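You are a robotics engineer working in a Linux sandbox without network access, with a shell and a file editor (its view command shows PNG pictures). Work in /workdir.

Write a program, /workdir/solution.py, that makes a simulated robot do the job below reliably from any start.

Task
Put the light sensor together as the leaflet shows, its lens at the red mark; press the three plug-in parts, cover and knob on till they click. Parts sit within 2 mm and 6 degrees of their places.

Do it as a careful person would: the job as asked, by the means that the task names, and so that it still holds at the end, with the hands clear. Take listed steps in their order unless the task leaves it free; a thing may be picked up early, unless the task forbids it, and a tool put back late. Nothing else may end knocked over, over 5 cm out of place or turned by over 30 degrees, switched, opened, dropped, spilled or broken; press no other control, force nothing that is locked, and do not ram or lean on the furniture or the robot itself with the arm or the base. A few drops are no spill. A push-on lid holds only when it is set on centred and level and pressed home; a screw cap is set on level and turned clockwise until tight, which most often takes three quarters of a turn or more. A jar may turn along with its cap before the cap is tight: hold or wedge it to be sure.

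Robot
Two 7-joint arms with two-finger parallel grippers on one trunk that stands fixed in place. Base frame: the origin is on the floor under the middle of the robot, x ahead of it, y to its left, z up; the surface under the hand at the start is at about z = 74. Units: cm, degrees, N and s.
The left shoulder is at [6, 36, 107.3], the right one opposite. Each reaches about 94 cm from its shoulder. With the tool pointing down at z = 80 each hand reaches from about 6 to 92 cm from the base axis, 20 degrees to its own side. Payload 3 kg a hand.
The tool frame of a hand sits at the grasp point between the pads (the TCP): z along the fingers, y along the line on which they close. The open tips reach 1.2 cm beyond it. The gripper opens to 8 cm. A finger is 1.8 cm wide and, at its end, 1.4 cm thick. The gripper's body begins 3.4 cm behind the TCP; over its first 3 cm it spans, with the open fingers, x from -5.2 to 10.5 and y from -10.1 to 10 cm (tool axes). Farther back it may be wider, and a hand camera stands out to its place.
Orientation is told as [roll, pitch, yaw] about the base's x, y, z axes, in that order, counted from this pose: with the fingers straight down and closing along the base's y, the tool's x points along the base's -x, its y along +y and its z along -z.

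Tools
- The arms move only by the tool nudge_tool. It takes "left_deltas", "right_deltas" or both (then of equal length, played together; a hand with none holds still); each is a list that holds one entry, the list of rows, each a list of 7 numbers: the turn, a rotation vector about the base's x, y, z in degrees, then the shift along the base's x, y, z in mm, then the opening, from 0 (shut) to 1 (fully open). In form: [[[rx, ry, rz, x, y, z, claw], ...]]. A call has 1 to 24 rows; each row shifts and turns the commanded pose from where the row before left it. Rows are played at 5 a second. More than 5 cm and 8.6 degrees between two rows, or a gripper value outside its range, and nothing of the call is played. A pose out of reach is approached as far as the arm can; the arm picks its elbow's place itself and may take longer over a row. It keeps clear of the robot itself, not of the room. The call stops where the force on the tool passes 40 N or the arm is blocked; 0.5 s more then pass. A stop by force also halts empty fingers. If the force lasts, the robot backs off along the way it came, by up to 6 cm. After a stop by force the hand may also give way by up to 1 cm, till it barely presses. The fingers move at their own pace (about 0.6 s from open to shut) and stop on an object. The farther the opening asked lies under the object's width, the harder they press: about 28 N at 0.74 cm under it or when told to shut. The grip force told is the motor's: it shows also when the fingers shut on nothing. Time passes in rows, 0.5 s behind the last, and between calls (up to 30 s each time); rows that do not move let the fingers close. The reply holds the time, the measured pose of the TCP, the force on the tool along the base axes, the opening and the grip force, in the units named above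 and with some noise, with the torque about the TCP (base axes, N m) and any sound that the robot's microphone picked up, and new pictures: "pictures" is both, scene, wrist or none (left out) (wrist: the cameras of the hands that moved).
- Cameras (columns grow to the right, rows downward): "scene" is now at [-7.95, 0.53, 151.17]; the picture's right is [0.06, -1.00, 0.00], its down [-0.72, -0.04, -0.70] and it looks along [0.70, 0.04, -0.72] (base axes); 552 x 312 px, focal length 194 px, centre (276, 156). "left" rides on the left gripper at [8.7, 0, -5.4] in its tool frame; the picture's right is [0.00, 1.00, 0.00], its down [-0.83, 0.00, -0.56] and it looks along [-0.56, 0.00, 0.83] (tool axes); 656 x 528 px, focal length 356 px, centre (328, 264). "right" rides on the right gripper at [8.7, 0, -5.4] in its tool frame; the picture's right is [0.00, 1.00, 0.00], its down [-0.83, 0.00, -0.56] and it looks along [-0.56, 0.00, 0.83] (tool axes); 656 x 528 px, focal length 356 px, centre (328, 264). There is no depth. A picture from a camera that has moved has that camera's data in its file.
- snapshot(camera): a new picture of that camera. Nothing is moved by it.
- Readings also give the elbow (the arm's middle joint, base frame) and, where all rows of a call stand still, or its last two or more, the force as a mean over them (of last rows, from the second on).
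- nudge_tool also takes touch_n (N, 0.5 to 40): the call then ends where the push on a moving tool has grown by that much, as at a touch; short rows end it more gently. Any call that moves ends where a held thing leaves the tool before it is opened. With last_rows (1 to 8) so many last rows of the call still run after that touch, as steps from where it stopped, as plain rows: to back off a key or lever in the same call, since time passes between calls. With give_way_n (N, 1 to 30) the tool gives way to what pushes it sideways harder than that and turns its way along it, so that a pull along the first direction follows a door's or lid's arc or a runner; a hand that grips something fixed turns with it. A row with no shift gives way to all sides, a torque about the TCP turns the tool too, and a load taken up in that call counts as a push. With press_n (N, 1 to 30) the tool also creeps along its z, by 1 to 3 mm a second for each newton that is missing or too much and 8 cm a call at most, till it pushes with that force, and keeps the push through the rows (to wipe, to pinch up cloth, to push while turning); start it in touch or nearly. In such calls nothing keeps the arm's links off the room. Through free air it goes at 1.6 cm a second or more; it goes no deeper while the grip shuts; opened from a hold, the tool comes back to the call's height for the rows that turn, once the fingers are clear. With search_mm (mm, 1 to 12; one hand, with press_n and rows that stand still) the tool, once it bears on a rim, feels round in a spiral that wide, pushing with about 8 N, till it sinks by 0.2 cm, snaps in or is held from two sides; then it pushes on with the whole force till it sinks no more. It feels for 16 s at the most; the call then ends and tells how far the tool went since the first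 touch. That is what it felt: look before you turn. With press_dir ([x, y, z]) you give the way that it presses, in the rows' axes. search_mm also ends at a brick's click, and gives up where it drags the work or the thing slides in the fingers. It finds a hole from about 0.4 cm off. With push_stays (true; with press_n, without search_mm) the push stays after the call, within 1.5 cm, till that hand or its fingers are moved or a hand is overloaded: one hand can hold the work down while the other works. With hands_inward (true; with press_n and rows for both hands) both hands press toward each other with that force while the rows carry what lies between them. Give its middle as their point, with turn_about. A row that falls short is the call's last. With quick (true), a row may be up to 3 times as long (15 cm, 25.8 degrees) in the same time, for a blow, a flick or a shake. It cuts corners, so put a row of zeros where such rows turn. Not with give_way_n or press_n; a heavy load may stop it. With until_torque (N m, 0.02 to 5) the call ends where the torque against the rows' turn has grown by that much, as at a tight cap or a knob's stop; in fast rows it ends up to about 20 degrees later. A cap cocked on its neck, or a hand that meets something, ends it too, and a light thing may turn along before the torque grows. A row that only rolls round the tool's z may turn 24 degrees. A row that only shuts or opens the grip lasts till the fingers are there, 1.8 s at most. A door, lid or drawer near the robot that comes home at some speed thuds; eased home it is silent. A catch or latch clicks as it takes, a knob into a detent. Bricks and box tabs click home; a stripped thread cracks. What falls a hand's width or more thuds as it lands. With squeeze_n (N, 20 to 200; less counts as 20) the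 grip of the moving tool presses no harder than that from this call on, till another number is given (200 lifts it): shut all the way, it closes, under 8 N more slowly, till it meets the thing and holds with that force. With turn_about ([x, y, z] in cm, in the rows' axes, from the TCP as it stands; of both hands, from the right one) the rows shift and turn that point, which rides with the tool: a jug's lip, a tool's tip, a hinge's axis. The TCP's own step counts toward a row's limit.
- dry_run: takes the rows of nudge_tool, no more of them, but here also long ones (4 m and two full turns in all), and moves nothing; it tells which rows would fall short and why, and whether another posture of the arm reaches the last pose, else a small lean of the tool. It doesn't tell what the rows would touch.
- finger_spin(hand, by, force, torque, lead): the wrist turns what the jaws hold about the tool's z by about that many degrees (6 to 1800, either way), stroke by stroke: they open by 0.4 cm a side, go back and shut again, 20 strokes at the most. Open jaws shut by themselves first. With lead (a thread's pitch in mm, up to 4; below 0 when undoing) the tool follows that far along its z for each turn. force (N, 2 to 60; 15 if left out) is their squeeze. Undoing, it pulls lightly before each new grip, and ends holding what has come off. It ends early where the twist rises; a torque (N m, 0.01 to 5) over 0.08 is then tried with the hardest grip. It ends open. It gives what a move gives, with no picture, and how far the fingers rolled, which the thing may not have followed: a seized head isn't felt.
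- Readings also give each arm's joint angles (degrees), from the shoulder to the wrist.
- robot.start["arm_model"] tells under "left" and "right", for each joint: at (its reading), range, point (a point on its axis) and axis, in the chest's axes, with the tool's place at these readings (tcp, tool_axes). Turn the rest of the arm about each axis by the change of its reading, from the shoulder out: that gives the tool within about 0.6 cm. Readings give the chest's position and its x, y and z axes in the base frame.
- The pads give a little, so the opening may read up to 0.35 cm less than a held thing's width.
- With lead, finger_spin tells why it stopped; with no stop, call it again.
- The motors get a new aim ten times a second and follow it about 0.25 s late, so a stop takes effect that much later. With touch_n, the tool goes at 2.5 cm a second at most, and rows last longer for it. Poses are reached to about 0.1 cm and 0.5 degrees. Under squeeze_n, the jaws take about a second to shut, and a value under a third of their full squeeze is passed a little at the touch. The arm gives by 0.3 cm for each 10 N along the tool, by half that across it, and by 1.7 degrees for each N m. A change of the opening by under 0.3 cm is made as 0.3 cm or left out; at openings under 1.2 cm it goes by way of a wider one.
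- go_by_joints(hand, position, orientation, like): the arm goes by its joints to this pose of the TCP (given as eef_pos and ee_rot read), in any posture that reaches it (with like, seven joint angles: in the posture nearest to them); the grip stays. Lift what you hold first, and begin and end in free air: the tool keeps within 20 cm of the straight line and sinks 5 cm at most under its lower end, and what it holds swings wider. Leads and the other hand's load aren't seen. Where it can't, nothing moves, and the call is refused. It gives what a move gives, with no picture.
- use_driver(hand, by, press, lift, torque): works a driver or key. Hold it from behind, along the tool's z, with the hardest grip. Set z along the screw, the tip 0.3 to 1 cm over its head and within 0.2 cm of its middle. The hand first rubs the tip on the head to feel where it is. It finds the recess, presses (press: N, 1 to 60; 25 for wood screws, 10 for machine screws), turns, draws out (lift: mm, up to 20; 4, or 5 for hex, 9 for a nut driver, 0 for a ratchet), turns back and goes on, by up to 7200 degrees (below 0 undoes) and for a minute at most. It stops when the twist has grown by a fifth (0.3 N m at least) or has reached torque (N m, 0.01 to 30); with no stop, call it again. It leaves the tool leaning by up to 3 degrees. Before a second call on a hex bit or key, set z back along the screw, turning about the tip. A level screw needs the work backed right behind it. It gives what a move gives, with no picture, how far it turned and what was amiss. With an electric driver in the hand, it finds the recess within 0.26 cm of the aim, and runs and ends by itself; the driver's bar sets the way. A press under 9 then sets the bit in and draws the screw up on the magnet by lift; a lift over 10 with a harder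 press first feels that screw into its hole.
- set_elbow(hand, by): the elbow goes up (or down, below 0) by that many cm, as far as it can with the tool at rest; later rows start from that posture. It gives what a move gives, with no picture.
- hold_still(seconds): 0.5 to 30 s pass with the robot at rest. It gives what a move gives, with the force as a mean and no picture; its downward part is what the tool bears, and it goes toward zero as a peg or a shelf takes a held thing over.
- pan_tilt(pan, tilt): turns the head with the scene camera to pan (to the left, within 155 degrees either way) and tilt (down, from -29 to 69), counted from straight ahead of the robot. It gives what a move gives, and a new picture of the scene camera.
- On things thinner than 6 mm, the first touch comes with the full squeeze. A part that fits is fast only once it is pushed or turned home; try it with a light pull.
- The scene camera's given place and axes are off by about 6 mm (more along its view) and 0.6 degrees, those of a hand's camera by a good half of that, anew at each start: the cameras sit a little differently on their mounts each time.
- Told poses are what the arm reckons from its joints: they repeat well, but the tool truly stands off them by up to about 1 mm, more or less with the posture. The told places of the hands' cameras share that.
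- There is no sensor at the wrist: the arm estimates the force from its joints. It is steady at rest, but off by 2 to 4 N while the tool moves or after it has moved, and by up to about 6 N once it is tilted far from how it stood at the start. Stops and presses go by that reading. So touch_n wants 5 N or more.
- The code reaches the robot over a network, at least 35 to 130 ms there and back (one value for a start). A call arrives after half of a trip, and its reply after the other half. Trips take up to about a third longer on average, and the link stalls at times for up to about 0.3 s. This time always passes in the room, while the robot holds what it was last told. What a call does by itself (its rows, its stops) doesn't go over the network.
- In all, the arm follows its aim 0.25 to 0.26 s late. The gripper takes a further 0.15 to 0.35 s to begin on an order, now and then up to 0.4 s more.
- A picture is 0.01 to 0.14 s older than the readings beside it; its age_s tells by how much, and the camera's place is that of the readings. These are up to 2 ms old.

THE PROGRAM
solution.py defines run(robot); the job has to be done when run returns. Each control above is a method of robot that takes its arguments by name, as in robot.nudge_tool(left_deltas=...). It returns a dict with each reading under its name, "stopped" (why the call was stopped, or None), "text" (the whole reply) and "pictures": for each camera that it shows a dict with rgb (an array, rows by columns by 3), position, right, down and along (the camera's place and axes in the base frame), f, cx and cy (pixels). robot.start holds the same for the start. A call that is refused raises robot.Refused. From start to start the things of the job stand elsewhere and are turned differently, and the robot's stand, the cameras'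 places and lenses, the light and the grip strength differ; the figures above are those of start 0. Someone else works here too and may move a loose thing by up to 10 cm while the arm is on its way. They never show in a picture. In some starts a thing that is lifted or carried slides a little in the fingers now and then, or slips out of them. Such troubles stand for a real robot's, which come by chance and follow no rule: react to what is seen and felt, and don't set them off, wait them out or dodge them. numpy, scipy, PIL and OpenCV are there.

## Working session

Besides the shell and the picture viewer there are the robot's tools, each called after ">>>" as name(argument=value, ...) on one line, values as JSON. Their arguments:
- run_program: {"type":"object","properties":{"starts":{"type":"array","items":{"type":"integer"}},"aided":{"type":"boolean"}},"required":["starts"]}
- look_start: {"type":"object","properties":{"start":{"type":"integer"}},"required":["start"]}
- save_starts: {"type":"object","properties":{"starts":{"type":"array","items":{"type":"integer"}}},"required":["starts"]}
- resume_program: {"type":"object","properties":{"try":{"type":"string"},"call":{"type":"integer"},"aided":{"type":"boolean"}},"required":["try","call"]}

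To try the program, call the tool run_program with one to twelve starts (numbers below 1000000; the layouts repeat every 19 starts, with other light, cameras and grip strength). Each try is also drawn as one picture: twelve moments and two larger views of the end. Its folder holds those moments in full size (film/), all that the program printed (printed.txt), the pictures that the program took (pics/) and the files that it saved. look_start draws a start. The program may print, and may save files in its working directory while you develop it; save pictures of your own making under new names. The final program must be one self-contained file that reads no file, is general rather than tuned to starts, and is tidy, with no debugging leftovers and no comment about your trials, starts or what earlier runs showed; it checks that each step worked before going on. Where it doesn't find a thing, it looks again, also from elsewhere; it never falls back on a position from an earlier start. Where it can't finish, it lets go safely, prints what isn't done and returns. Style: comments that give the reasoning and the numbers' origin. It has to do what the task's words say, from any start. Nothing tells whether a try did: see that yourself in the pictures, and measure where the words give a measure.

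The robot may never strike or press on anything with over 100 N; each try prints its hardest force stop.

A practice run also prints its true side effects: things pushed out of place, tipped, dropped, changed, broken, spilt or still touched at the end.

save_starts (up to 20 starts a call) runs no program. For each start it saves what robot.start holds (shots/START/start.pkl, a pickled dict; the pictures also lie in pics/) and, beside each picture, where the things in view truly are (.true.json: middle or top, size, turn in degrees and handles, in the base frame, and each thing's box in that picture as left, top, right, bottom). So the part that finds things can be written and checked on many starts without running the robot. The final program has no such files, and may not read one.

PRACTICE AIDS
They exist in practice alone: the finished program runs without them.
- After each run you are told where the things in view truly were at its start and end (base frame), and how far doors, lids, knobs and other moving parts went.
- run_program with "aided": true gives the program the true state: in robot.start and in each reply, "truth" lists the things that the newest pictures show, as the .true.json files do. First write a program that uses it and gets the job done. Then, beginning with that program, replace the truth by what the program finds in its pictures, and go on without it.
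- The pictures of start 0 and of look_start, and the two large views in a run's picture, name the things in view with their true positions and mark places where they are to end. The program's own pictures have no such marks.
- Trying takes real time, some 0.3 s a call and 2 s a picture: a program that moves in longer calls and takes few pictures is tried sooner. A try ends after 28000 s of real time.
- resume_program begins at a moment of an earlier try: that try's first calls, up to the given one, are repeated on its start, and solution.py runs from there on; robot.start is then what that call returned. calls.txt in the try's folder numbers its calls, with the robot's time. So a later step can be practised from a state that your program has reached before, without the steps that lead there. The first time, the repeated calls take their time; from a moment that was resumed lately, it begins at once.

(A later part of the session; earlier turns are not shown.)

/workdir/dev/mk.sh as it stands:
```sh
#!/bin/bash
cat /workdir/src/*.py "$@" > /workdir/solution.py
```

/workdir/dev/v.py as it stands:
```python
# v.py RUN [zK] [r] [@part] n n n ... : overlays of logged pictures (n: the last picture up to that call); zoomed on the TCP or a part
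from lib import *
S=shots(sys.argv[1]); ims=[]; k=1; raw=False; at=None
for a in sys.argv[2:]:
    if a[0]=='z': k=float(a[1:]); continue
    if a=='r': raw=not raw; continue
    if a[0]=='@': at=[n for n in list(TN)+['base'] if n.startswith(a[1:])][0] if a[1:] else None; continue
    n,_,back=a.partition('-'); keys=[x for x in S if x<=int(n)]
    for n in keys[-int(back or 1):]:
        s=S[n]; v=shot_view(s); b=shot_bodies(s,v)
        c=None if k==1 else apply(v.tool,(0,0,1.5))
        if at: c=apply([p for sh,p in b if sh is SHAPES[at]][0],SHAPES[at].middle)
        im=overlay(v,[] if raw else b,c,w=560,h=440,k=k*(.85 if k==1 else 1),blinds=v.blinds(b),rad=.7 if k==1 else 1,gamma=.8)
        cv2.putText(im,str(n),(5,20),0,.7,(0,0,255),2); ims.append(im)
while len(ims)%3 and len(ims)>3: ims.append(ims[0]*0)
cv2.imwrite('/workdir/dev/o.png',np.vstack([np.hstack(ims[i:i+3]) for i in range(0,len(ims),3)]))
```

```bash
cd /workdir; cat src/30_view.py src/32_find.py
```

```text
# --------------------------------------------------------------------------
# Pictures, and fitting the edges of shapes to them
# --------------------------------------------------------------------------

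class View:
    """A picture and its camera's pose (x right, y down, z along)."""

    def __init__(self, reading, source, mount=np.eye(4)):
        picture = reading["pictures"][source]
        self.source, self.focal = source, picture["f"]
        self.centre = np.array([picture["cx"], picture["cy"]]) - 0.5
        axes = np.column_stack([picture["right"], picture["down"], picture["along"]])
        self.told = pose(picture["position"], Rotation.from_matrix(axes).as_matrix())
        self.mount, self.slack = mount, np.zeros(6)
        self.image = cv2.GaussianBlur(picture["rgb"].astype(np.float32), (0, 0), 0.6)
        self.size = np.array(self.image.shape[1::-1])
        self.tools = {hand: told_tool(reading, hand) for hand in HANDS}
        self.openings = {hand: reading[hand + "_grip_width"] for hand in HANDS}

    @property
    def camera(self):
        """The told pose, put right for how the camera sits on its mount and for the arm's own error."""
        return self.told @ self.mount @ from_twist(self.slack)

    @property
    def tool(self):
        """Where the hand that carries this camera truly was."""
        return self.camera @ inverse(CAMERA @ self.mount)

    def pixels(self, local):
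        return local[..., :2] / np.maximum(local[..., 2:], 0.1) * self.focal + self.centre

    def project(self, points):
        return self.pixels(apply(inverse(self.camera), points))

    def inside(self, pixels, border=0):
        return ((pixels >= border) & (pixels <= self.size - 1 - border)).all(-1)

    def read(self, layer, pixels):
        pixels = np.clip(np.rint(pixels).astype(int), 0, self.size - 1)
        return layer[pixels[..., 1], pixels[..., 0]]

    def draw(self, bodies):
        """What the given (shape, pose) pairs would cover: 1 / depth, and the stuff's index in STUFFS."""
        nearness, stuff = np.zeros(self.size[::-1], np.float32), np.full(self.size[::-1], -1, np.int8)
        for shape, place in bodies:
            local = inverse(self.camera) @ place
            eye = inverse(local)[:3, 3]
            for solid in shape.solids:
                for face, plane in zip(solid.faces, solid.planes):
                    height = plane[:3] @ eye + plane[3]
                    if height > 0.02:
                        slope = -(local[:3, :3] @ plane[:3]) / height
                        self._draw_face(apply(local, face), slope, nearness, stuff, STUFFS.index(solid.stuff))
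        return nearness, stuff

    def _draw_face(self, rim, slope, nearness, stuff, index):
        ahead = rim[:, 2] - 1
        if ahead.min() < 0:  # cut off what lies less than 1 cm before the camera
            kept = []
            for a, b, da, db in zip(rim, np.roll(rim, -1, 0), ahead, np.roll(ahead, -1)):
                kept += [a] * int(da >= 0) + ([a + (b - a) * da / (da - db)] if da * db < 0 else [])
            if len(kept) < 3:
                return
            rim = np.array(kept)
        rim = self.pixels(rim)
        (u0, v0), (u1, v1) = np.maximum(rim.min(0), 0).astype(int), np.minimum(rim.max(0) + 2, self.size).astype(int)
        if u1 > u0 and v1 > v0:
            mask = np.zeros((v1 - v0, u1 - u0), np.uint8)
            cv2.fillConvexPoly(mask, np.rint((rim - (u0, v0)) * 16).astype(np.int32), 1, shift=4)
            near = (slope[0] * (np.arange(u0, u1) - self.centre[0]) / self.focal + slope[2]).astype(np.float32) \
                + (slope[1] * (np.arange(v0, v1) - self.centre[1]) / self.focal).astype(np.float32)[:, None]
            mask = (mask > 0) & (near > nearness[v0:v1, u0:u1])
            nearness[v0:v1, u0:u1][mask], stuff[v0:v1, u0:u1][mask] = near[mask], index

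    def scenery(self, bodies):
        """The depth beyond which the bodies and the hands hide things, and the stuff that is seen there."""
        hands = []
        for hand, tool in self.tools.items():
            own = hand == self.source
            hands += [(FINGER, (self.tool if own else tool) @ finger) for finger in finger_poses(self.openings[hand])]
            hands += [] if own else [(PALM, tool)]
        # Both are grown by a few pixels, the hands by more since their shapes are rougher.
        hands = cv2.dilate(self.draw(hands)[0], np.ones((7, 7), np.uint8))
        nearness, stuff = self.draw(bodies)
        stuff[hands > nearness] = STUFFS.index("print")
        return 1 / (np.maximum(hands, cv2.dilate(nearness, np.ones((3, 3), np.uint8))) + 1e-4), stuff

    def blinds(self, bodies):
        return self.scenery(bodies)[0]

    def balance(self, bodies, white):
        """Sorts the pixels by colour, against the kit board where enough of it shows, else against `white`."""
        board = self.scenery(bodies)[1] == STUFFS.index("tray")
        self.white = np.median(self.image[board], 0) if board.mean() > 0.08 or white is None else white
        self.cells = colour_cells(self.image, self.white)

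    def finger_edges(self):
        """The lines on this camera's own fingers, as `edges` gives them."""
        starts, runs = FINGER_LINES[:, 0], FINGER_LINES[:, 1] - FINGER_LINES[:, 0]
        points = np.vstack([starts + t * runs for t in np.linspace(0.12, 0.88, 6)]) + Y * self.openings[self.source] / 2
        ways, local = np.tile(unit(runs), (6, 1)), inverse(CAMERA @ self.mount)
        points, ways = (np.vstack([a, a * (1, -1, 1)]) for a in (points, ways))
        return apply(local, points), ways @ local[:3, :3].T, np.ones(len(points), bool)

    def edges(self, shape, place, blinds):
        """The shape's edges that show, in the camera's axes: points, their ways, and which are outlines."""
        local = inverse(self.camera) @ place
        eye = inverse(local)[:3, 3]
        ray, (one, two) = unit(eye - shape.edge_points), shape.edge_normals
        facing_one, facing_two = (one * ray).sum(1), (two * ray).sum(1)
        outline = (facing_one > 0) != (facing_two > 0)
        shown = np.flatnonzero(outline | ((facing_one > 0.12) & (facing_two > 0.12) & shape.edge_sharp))
        points = apply(local, shape.edge_points[shown])
        pixels = self.pixels(points)
        shown = shown[(points[:, 2] > 2) & self.inside(pixels, 6) & (points[:, 2] < self.read(blinds, pixels) + 0.35)]
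        shown = shown[~shape.hides(shape.edge_points[shown], eye)]
        # A rounded edge shows further in than the sharp corner would.
        corner, outward = one[shown] + two[shown], unit(np.cross(shape.edge_ways[shown], ray[shown]))
        outward *= np.sign((outward * corner).sum(1))[:, None]
        inset = shape.edge_rounding[shown] * (np.where(outline[shown, None], outward, unit(corner)) - corner)
        return apply(local, shape.edge_points[shown] + inset), shape.edge_ways[shown] @ local[:3, :3].T, outline[shown]

    def support(self, points, ways, blinds):
        """For each set of edge points: how many lie on an edge of the picture, less a share for those that show."""
        pixels = self.pixels(points)
        across = unit(self.pixels(points + 0.01 * ways) - pixels)[..., ::-1] * (1, -1)
        ahead, behind = (cv2.remap(self.image, (pixels + s * 1.2 * across).astype(np.float32), None, cv2.INTER_LINEAR)
                         for s in SIGNS)
        step = ((ahead - behind) ** 2).sum(-1) / (1 + (ahead + behind).mean(-1) / 60)  # in shade all steps are smaller
        shown = self.inside(pixels, 6) & (points[..., 2] < self.read(blinds, pixels) + 0.35)
        return ((step / (step + 40) - 0.3) * shown).sum(-1)

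    def pull(self, points, ways, outline, reach):
        """How the picture's edges pull on those of a shape, from about `reach` pixels away.

        Gives the normal equations (matrix, vector) for a twist of the shape in the camera's axes,
        and how many points of its outline lie on an edge, out of how many."""
        if len(points) < 4:
            return np.zeros((6, 6)), np.zeros(6), np.zeros(2)
        pixels = self.pixels(points)
        along = unit(self.pixels(points + 0.01 * ways) - pixels)
        across = along[:, ::-1] * (1, -1)
        steps = np.arange(-int(2.5 * reach + 2), int(2.5 * reach + 2) + 0.01, 0.5)
        profile = 0
        for aside in (-1.5, 0, 1.5):
            grid = (pixels[:, None] + steps[:, None] * across[:, None] + aside * along[:, None]).astype(np.float32)
            profile = profile + cv2.remap(self.image, grid, None, cv2.INTER_CUBIC, borderMode=cv2.BORDER_REPLICATE) / 3
        slope = np.linalg.norm(profile[:, 2:] - profile[:, :-2], axis=2)
        before, here, after = slope[:, :-2], slope[:, 1:-1], slope[:, 2:]
        peak = (here >= before) & (here > after)
        offsets = steps[2:-2] + peak * 0.25 * (before - after) / (before - 2 * here + after - 1e-6)
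        # Each peak votes by its strength (capped, so that a strong edge nearby doesn't win) and nearness.
        votes = peak * np.minimum(here, 25) ** 2 * np.exp(-offsets ** 2 / (2 * reach ** 2))
        total = votes.sum(1)
        miss = (votes * offsets).sum(1) / (total + 1e-9)
        found = total / (total + 25) / (1 + (miss / reach) ** 2)
        weight = found * np.where(outline, 1, 0.5) * EDGE_WEIGHT
        shift = np.column_stack([across, -(across * points[:, :2]).sum(1) / points[:, 2]]) * self.focal / points[:, 2:]
        rows = np.hstack([shift, np.cross(points, shift)])
        share = np.array([found[outline].sum(), outline.sum()])
        return rows.T @ (rows * weight[:, None]), rows.T @ (weight * miss), share


# An edge point is good to about 0.3 pixels, but some 20 neighbours along an edge err alike.
EDGE_WEIGHT = 0.5


def firmness(cm, degrees, axes=np.eye(3)):
    """The weights of a twist that is expected to stay within about these bounds along and about `axes`."""
    both = np.kron(np.eye(2), axes)
    return both / np.r_[np.broadcast_to(cm, 3), np.radians(np.broadcast_to(degrees, 3))] ** 2 @ both.T


# The task gives the cameras' error on their mounts and the arms' (up to 1 mm, changing with posture).
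MOUNT_FIRMNESS, SLACK_FIRMNESS = firmness(0.35, 0.4), firmness(0.05, 0.06)


def adjust(shapes, places, firm, views, blinds, reaches, mounts=False, slack=False):
    """Moves shapes (and, if asked, the cameras) till their edges lie on the pictures'.

    `firm` holds each shape near its given place (see firmness; None: it stays there). Gives the
    new places and, for each shape, the share of its outline that was found."""
    given, places = list(places), list(places)
    sources = sorted({view.source for view in views}) if mounts else []
    blocks = ([("shape", i) for i, f in enumerate(firm) if f is not None] + [("mount", s) for s in sources]
              + [("slack", k) for k in range(len(views)) if slack])
    at = {block: slice(6 * n, 6 * n + 6) for n, block in enumerate(blocks)}
    pivots = [pose(shape.middle) for shape in shapes]
    for reach in reaches:
        matrix, state = np.zeros((6 * len(blocks),) * 2), np.zeros(6 * len(blocks))
        for (kind, key), span in at.items():
            if kind == "shape":
                matrix[span, span] = firm[key]
                state[span] = to_twist(inverse(given[key] @ pivots[key]) @ places[key] @ pivots[key])
            elif kind == "mount":
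                matrix[span, span] = MOUNT_FIRMNESS
                state[span] = to_twist(next(view.mount for view in views if view.source == key))
            else:
                matrix[span, span], state[span] = SLACK_FIRMNESS, views[key].slack
        vector, found = -matrix @ state, np.zeros((len(shapes), 2))
        for (k, view), (i, shape) in itertools.product(enumerate(views), enumerate(shapes)):
            pulls, push, share = view.pull(*view.edges(shape, places[i], blinds[k]), reach)
            found[i] += share
            chain = np.zeros((6, len(vector)))
            for block, effect in ((("shape", i), adjoint(inverse(view.camera) @ places[i] @ pivots[i])),
                                  (("mount", view.source), -np.eye(6)), (("slack", k), -np.eye(6))):
                if block in at:
                    chain[:, at[block]] = effect
            matrix += chain.T @ pulls @ chain
            vector += chain.T @ push
        for view in views if mounts else []:  # the fingers tie a camera to its own tool
            pulls, push, _ = view.pull(*view.finger_edges(), 2 * reach - 0.5)
            span = at["mount", view.source]
            matrix[span, span] += pulls
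            vector[span] -= push
        step = np.linalg.solve(matrix, vector)
        for (kind, key), span in at.items():
            if kind == "shape":
                places[key] = places[key] @ pivots[key] @ from_twist(step[span]) @ inverse(pivots[key])
            elif kind == "mount":
                for view in views:
                    if view.source == key:
                        view.mount = view.mount @ from_twist(step[span])
            else:
                views[key].slack = views[key].slack + step[span]
    return places, found[:, 0] / (found[:, 1] + 1)


def warmth_plan(views, height, xs, ys):
    """A level map (rows: xs) of how warm the colour is, from -0.5 (the table) to 0.5 (card and paper)."""
    grid = np.stack([*np.meshgrid(xs, ys, indexing="ij"), np.full((len(xs), len(ys)), height)], -1)
    layers = []
    for view in views:
        local = apply(inverse(view.camera), grid)
        pixels = view.pixels(local)
        seen = view.inside(pixels) & (local[..., 2] > 2) & (local[..., 2] < view.read(view.blinds([]), pixels) + 0.5)
        colour = view.read(view.image, pixels) + 5
        layers.append(np.ma.array(np.log(colour[..., 0] / colour[..., 2]), mask=~seen))
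    plan = np.ma.median(np.ma.stack(layers), axis=0).filled(np.nan)
    low, high = np.nanpercentile(plan, [25, 90])
    return np.nan_to_num(np.clip((plan - low) / (high - low), 0, 1) - 0.5).astype(np.float32)


def find_rim(views, height, xs, ys, yaws, beyond):
    """Where an outline is warmest inside and coolest outside: (score up to 1, pose).

    `beyond(x, y)` tells how far a point lies outside the outline; the bands compared are 1.5 cm wide."""
    cell, margin = 0.5, 60
    xs, ys = (np.arange(low - margin * cell, high + margin * cell, cell) for low, high in (xs, ys))
    plan, span = warmth_plan(views, height, xs, ys), np.arange(-margin, margin + 1) * cell
    offsets, best = np.stack(np.meshgrid(span, span, indexing="ij"), -1), (-1, None)
    for yaw in yaws:
        outside = beyond(*np.moveaxis(offsets @ turn(Z, yaw)[:2, :2], -1, 0))
        inner, outer = (np.abs(outside - band) < 0.75 for band in (-0.75, 0.75))
        score = cv2.matchTemplate(plan, (inner / inner.sum() - outer / outer.sum()).astype(np.float32), cv2.TM_CCORR)
        i, j = np.unravel_index(score.argmax(), score.shape)
        if score[i, j] > best[0]:
            best = (score[i, j], pose((xs[i + margin], ys[j + margin], height), turn(Z, yaw)))
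    return best


def find_tray(views):
    return find_rim(views, TABLE_HEIGHT + TRAY_THICKNESS, (35, 100), (-40, 40), range(-90, 90, 2),
                    lambda x, y: np.maximum(np.abs(x) - TRAY_HALF[0], np.abs(y) - TRAY_HALF[1]))


def find_leaflet(views, tray):
    """Its foot, behind the kit board; only the lowest 4 cm count, since higher up it leaves the table."""
    x, y, z = tray[:3, 3]
    _, foot = find_rim(views, z - TRAY_THICKNESS, (x + 12, x + 35), (y - 25, y + 25), range(-30, 31),
                       lambda x, y: np.where(x < 4, np.maximum(-x, np.abs(y) - LEAFLET_HALF), 9))
    blinds = [view.blinds([(SHAPES["tray"], tray)]) for view in views]
    firm = firmness((1, 0.1, 0.02), (0.1, 0.1, 2))
    return adjust([LEAFLET_FOOT], [foot], [firm], views, blinds, (6, 6, 4, 3, 2, 1.5, 1))[0][0]


# --------------------------------------------------------------------------
# Finding a part: colour says roughly how it lies, edges say exactly
# --------------------------------------------------------------------------

# In this order the telling colours come first, and the dark parts are sought in what is left.
MAIN_STUFF = {"board": "board", "cover": "blue", "lens panel": "red", "relay": "orange", "plug": "green",
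              "fuse": "yellow", "socket panel": "slate", "knob": "dark"}
SIDES = spread_directions(200).astype(np.float32)
CUBE_TURNS = Rotation.create_group("O").as_matrix()
# Every way that a part may lie, about 17 degrees apart.
ALL_TURNS = np.array([turn(Z, yaw) @ tool_axes(up, X + 0.1 * Y).T for yaw in range(0, 360, 15)
                      for up in np.vstack([np.eye(3), -np.eye(3), spread_directions(110)])])
FLAT_TURNS = ALL_TURNS[np.abs(ALL_TURNS[:, 2]).max(1) > 0.9999]
CLEAR_OUTLINE = 0.47  # in close views a right fit has over half its outline on edges, one 0.4 cm off under 0.44


class Fit(NamedTuple):
    place: np.ndarray
    gain: float     # cm2 of the right colour less those of the wrong one, summed over the views
    seen: float     # cm2 in sight, summed likewise
    outline: float  # the share of the outline that lies on edges

    @property
    def colour(self):
        return self.gain / (self.seen + 1e-3)

    def merit(self):
        return self.gain * (0.3 + self.outline)

    def sure(self):
        return self.colour > 0.4 and self.outline > 0.6

    def likely(self):
        """Right fits lie well above these shares, and wrong ones have under 0.4 of their outline."""
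        return self.gain > 0.3 and self.colour > 0.15 and self.outline > 0.42


def ground(tray, points):
    """The height of the kit board, or beside it of the table, under the points."""
    beside = (np.abs((points - tray[:3, 3]) @ tray[:3, :2]) > TRAY_HALF).any(-1)
    return tray[2, 3] - TRAY_THICKNESS * beside


@functools.cache
def looks(name):
    """The middle of a part's main stuff, points on the part from there, their stuff, and for each
    of SIDES those that show and how large."""
    shape = SHAPES[name]
    points, normals, areas, stuffs = shape.surface(np.sqrt(shape.surface(0.3)[2].sum() / 420))
    cover = np.array([areas * np.maximum(normals @ side, 0) * ~shape.hides(points + 0.01 * normals, 100 * side)
                      for side in SIDES], np.float32)
    shown = np.argsort(-cover, axis=1)[:, :int(np.percentile((cover > 0).sum(1), 90))]
    main = np.vstack([solid.corners for solid in shape.solids if solid.stuff == MAIN_STUFF[name]])
    pivot = (main.min(0) + main.max(0)) / 2
    return (pivot, (points - pivot).astype(np.float32), np.array([STUFFS.index(s) for s in shape.stuffs])[stuffs],
            shown, np.take_along_axis(cover, shown, 1))


class Search:
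    """Looks for one part in some views, among other bodies whose places are known.

    A colour that one of those explains already is little reason for the part to be there, so it
    counts for a fifth, unless the part is `expected` at that very place."""

    def __init__(self, name, views, bodies, tray, expected):
        self.shape, self.main, self.tray = SHAPES[name], STUFFS.index(MAIN_STUFF[name]), tray
        self.pivot, self.points, self.stuffs, self.shown, self.cover = looks(name)
        self.twins, self.explained = np.array(TWINS[name]), 1 if expected else 0.2
        self.sights = self.all_sights = [(view, *view.scenery(bodies)) for view in views]

    def score(self, middles, axes):
        """For each pose the area that speaks for it less that against it, and the area in sight (cm2)."""
        gain, seen = np.zeros((2, len(middles)))
        for view, blinds, known in self.sights:
            to_camera = inverse(view.camera)
            local, centres = (to_camera[:3, :3] @ axes).astype(np.float32), apply(to_camera, middles).astype(np.float32)
            side = (-(centres[:, None] @ local)[:, 0] @ SIDES.T).argmax(1)
            shown = self.shown[side]
            x, y, z = (local @ self.points[shown].transpose(0, 2, 1) + centres[..., None]).transpose(1, 0, 2)
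            scale = np.float32(view.focal) / np.maximum(z, 0.1)
            u, v = ((a * scale + np.float32(c + 0.5)).astype(np.int32) for a, c in zip((x, y), view.centre))
            inside = (u > 0) & (u < view.size[0]) & (v > 0) & (v < view.size[1])
            at, stuffs = (v * int(view.size[0]) + u) * inside, self.stuffs[shown]
            area = self.cover[side] * (inside & (z < blinds.take(at) + 0.4))
            evidence = EVIDENCE.take(stuffs * EVIDENCE.shape[1] + view.cells.take(at))
            evidence[(evidence > 0) & KIN[stuffs, known.take(at)]] *= self.explained
            gain += (area * evidence).sum(1)
            seen += area.sum(1)
        # What would be sunk in the board or the table is out of sight, and has to count against a pose here.
        points = self.points[::5] @ axes.transpose(0, 2, 1) + middles[:, None]
        sunk = np.clip((ground(self.tray, points) - points[..., 2] - 0.05) / 0.15, 0, 1).mean(1)
        return gain - 4 * sunk * self.cover.sum(1).mean() * len(self.sights), seen

    def distinct(self, axes, gains, count, degrees):
        """Indices of the best orientations, none of them within so many degrees of a better one."""
        free, chosen = np.ones(len(axes), bool), []
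        while len(chosen) < count and free.any():
            chosen.append(np.where(free, gains, -np.inf).argmax())
            traces = axes.reshape(-1, 9) @ (axes[chosen[-1]] @ self.twins).reshape(-1, 9).T
            free &= traces.max(1) < 1 + 2 * np.cos(np.radians(degrees))
        return chosen

    def climb(self, middles, axes, spread, keep, rounds=9, level=False):
        """Random search from each start, narrowing as it goes; gives the `keep` best different poses.

        With `level` the part only slides and turns on the ground."""
        chance, tries = np.random.default_rng(0), 36
        for step in range(rounds):
            scale = spread * 0.12 ** (step / (rounds - 1))
            shifts = chance.normal(size=(len(middles), tries, 3)) * scale
            spins = chance.normal(size=(len(middles), tries, 3)) * min(0.25, scale / (0.7 * self.shape.radius))
            shifts[:, 0] = spins[:, 0] = 0
            if level:
                shifts[..., 2] = spins[..., :2] = 0
            tried = Rotation.from_rotvec(spins.reshape(-1, 3)).as_matrix() @ np.repeat(axes, tries, 0)
            gain = self.score((middles[:, None] + shifts).reshape(-1, 3), tried)[0].reshape(-1, tries)
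            elite = np.argsort(-gain, axis=1)[:, :4, None]
            middles = middles + np.take_along_axis(shifts, elite, 1).mean(1)
            axes = Rotation.from_rotvec(np.take_along_axis(spins, elite, 1).mean(1)).as_matrix() @ axes
            best = self.distinct(axes, np.sort(gain)[:, -4:].mean(1), max(keep, int(0.75 * len(middles))), 12)
            middles, axes = middles[best], axes[best]
        return [pose(m - a @ self.pivot, a) for m, a in zip(middles[:keep], axes[:keep])]

    def spots(self, relief, count):
        """The likeliest places of the part's middle: on top of what is known, where most views see its main colour."""
        cell = 0.4
        grid = np.meshgrid(np.arange(-26, 22, cell), np.arange(-32, 32, cell), np.arange(0.25, 3, 0.5), indexing="ij")
        points, votes, voters = np.stack(grid, -1) + self.tray[:3, 3] * (1, 1, 0), 0, 1.5
        points[..., 2] += relief.under(points)
        for view, blinds, known in self.all_sights:
            local = apply(inverse(view.camera), points)
            pixels = view.pixels(local)
            seen = view.inside(pixels) & (local[..., 2] > 3) & (local[..., 2] < view.read(blinds, pixels) + 0.5)
            there = (EVIDENCE[self.main].take(view.cells) > 0) & ~KIN[self.main].take(known)
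            votes, voters = votes + seen * view.read(there, pixels), voters + seen
        size = self.shape.radius / 3
        votes = (votes / voters) ** 3 * (points[..., 2] < self.tray[2, 3] + 6)
        heaps = gaussian_filter(votes, (size / cell, size / cell, size / 0.7), mode="constant")
        found, least = [], max(0.001, 0.2 * heaps.max())
        while len(found) < count and heaps.max() > least:
            spot = peak = points[np.unravel_index(heaps.argmax(), heaps.shape)]
            for _ in range(4):  # on to the middle of the votes that one such part could cover
                near = np.linalg.norm((points - spot)[..., :2], axis=-1) < self.shape.radius
                spot = np.average(points[near], 0, votes[near] + 1e-9)
            heaps[near | (np.linalg.norm((points - peak)[..., :2], axis=-1) < self.shape.radius)] = 0
            found.append(spot)
        return found

    def focus(self, spot, count=5):
        """From here on only the nearest views that show the spot are used."""
        def rank(sight):
            view, blinds, _ = sight
            local = apply(inverse(view.camera), spot + self.shape.radius / 2 * np.vstack([np.eye(3), -X, -Y]))
            pixels = view.pixels(local)
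            shows = view.inside(pixels) & (local[:, 2] > 2) & (local[:, 2] < view.read(blinds, pixels) + 0.5)
            return shows.mean() / np.linalg.norm(local[0])
        self.sights = [sight for sight in sorted(self.all_sights, key=rank, reverse=True)[:count] if rank(sight) > 0]

    def settle(self, place, firm=firmness(0.5, 20), reaches=(3, 2, 1.5, 1, 1, 0.7, 0.7)):
        """Fits the edges from a rough pose."""
        views, blinds = [s[0] for s in self.sights], [s[1] for s in self.sights]
        (place,), (outline,) = adjust([self.shape], [place], [firm], views, blinds, reaches)
        (gain,), (seen,) = self.score(apply(place, [self.pivot]), place[None, :3, :3])
        return Fit(place, gain, seen, outline)

    def by_edges(self, starts, reach):
        """Of the fits from poses that are off by up to `reach` pixels, the one with the clearest outline.

        For a part among grey walls or between fingers, where little of its colour shows."""
        fits = [self.settle(start, firmness(0.15, 2.5), (*range(reach, 1, -1), 1.5, 1, 0.7, 0.7)) for start in starts]
        return max(fits, key=lambda fit: fit.outline)

    def right_way_up(self, panel):
        """A panel's pose or its upside-down one. They differ by a 0.08 cm bevel and by 0.15 cm at the boss,
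        so each view is fitted by itself: then only the shape counts, not the camera's place."""
        def borne_out(place):
            share = np.zeros(2)
            for view, blinds, _ in self.sights:
                (own,), _ = adjust([self.shape], [place], [firmness(0.03, 0.5)], [view], [blinds], (1, 0.7, 0.7))
                points, ways, outline = view.edges(self.shape, own, blinds)
                share += sum(view.pull(points, ways, counted, 0.6)[2] for counted in (outline, np.ones_like(outline)))
            return share[0] / (share[1] + 1)
        return max((self.settle(start, firmness(0.2, 5), (2, 1.5, 1, 1, 0.7, 0.7)).place
                    for start in (panel, panel @ UPSIDE_DOWN)), key=borne_out)

    def around(self, spot):
        """The fits near a spot, best first, with nothing known of how the part is turned."""
        self.focus(spot, 4)
        floors = ground(self.tray, spot + self.shape.radius / 2 * np.array([X, Y, -X, -Y]))
        spread, roughs = 0.2 + 0.15 * self.shape.radius, []
        # Most parts lie flat on the ground; the others lean on something, and may lie higher.
        for turns, floor, level in ((FLAT_TURNS, floors.max(), True), (ALL_TURNS, floors.mean(), False)):
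            middles = np.tile(spot, (len(turns), 1))
            middles[:, 2] = np.maximum(floor - (turns[:, 2] @ self.points.T).min(1), 0 if level else spot[2] - 0.6)
            best = self.distinct(turns, self.score(middles, turns)[0], 20, 30)
            roughs.append(self.climb(middles[best], turns[best], spread, 3, level=level))
        self.focus(spot, 7)
        fits = [self.settle(rough) for rough in roughs[0]] + [self.polish(roughs[1][0], 0.35)]
        return self.look_alikes(max(fits, key=Fit.merit).place)

    def polish(self, place, spread):
        """The fit that colour and edges lead to from a pose that is off by about `spread` cm."""
        return self.settle(self.climb(apply(place, [self.pivot]), place[None, :3, :3], spread, 1, 12)[0])

    def look_alikes(self, place):
        """These parts are nearly boxes, so what fits next best is a quarter or a half turn away."""
        middles, axes = np.tile(apply(place, self.pivot), (24, 1)), place[:3, :3] @ CUBE_TURNS
        best = self.distinct(axes, self.score(middles, axes)[0], 10, 45)
        fits = [self.settle(rough) for rough in [place] + self.climb(middles[best], axes[best], 0.2, 4, 6)]
        best = self.distinct(np.array([fit.place[:3, :3] for fit in fits]), [fit.merit() for fit in fits], 4, 45)
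        return [fits[i] for i in best]


def laid_flat(name, place, tray):
    """The pose made level and set on the ground if it is nearly so, which is surer than any fit; else None."""
    k = np.abs(place[2, :3]).argmax()
    if name in PANELS and k != 1:  # on its edge it leans in its holder
        return None
    up = place[:3, k] * np.sign(place[2, k])
    middle = apply(place, SHAPES[name].middle)
    level = turned_about(place, middle, Rotation.align_vectors([Z], [up])[0].as_matrix())
    corners = apply(level, SHAPES[name].corners)
    drop = (corners[:, 2] - ground(tray, corners)).min()
    return shifted(level, -Z * drop) if up[2] > np.cos(np.radians(4)) and abs(drop) < 0.15 else None
```

```bash
cd /workdir/dev; python v.py 019_start58 z1 r 1117-2 1122 1139-3
```

```text
(no output)
```

View /workdir/dev/o.png

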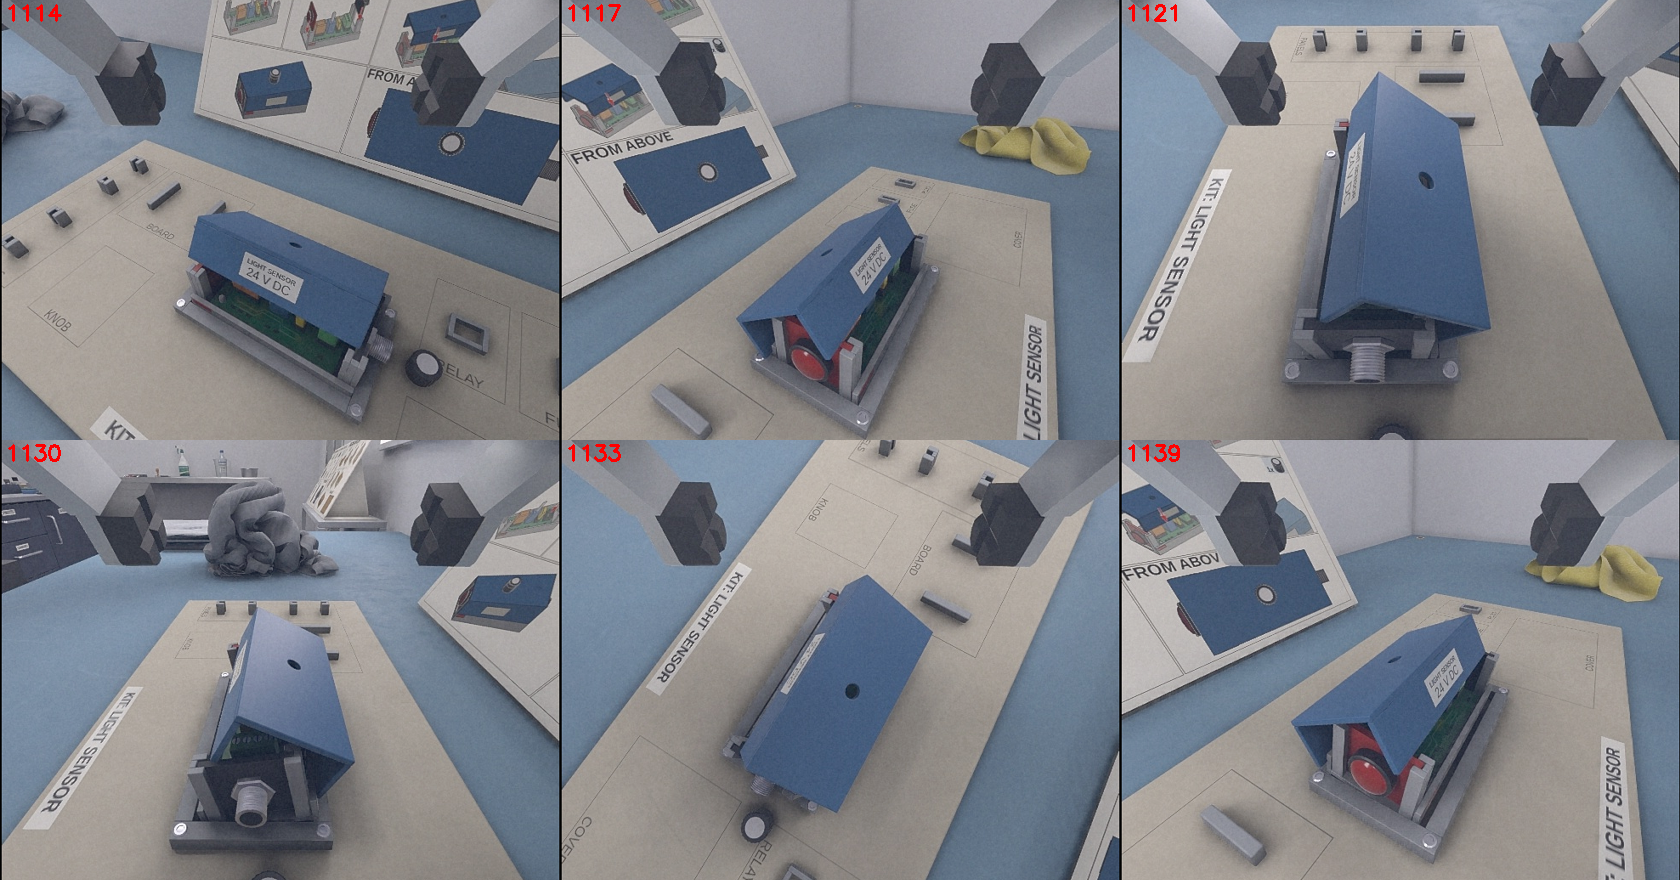

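```bash
cd /workdir; dev/mk.sh; wc -l solution.py; grep -n "truth\|open(\|pickle" solution.py; tail -5 solution.py; python -m pyflakes solution.py 2>/dev/null | head; cp solution.py dev/final_020.py
```

```text
2388 solution.py
    work = Assembler(rig, Kit(tray))
    done = list(itertools.takewhile(work.install, SEATS))
    work.stand_clear()
    if len(done) < len(SEATS):
        print("Not done:", ", ".join(list(SEATS)[len(done):]))
```

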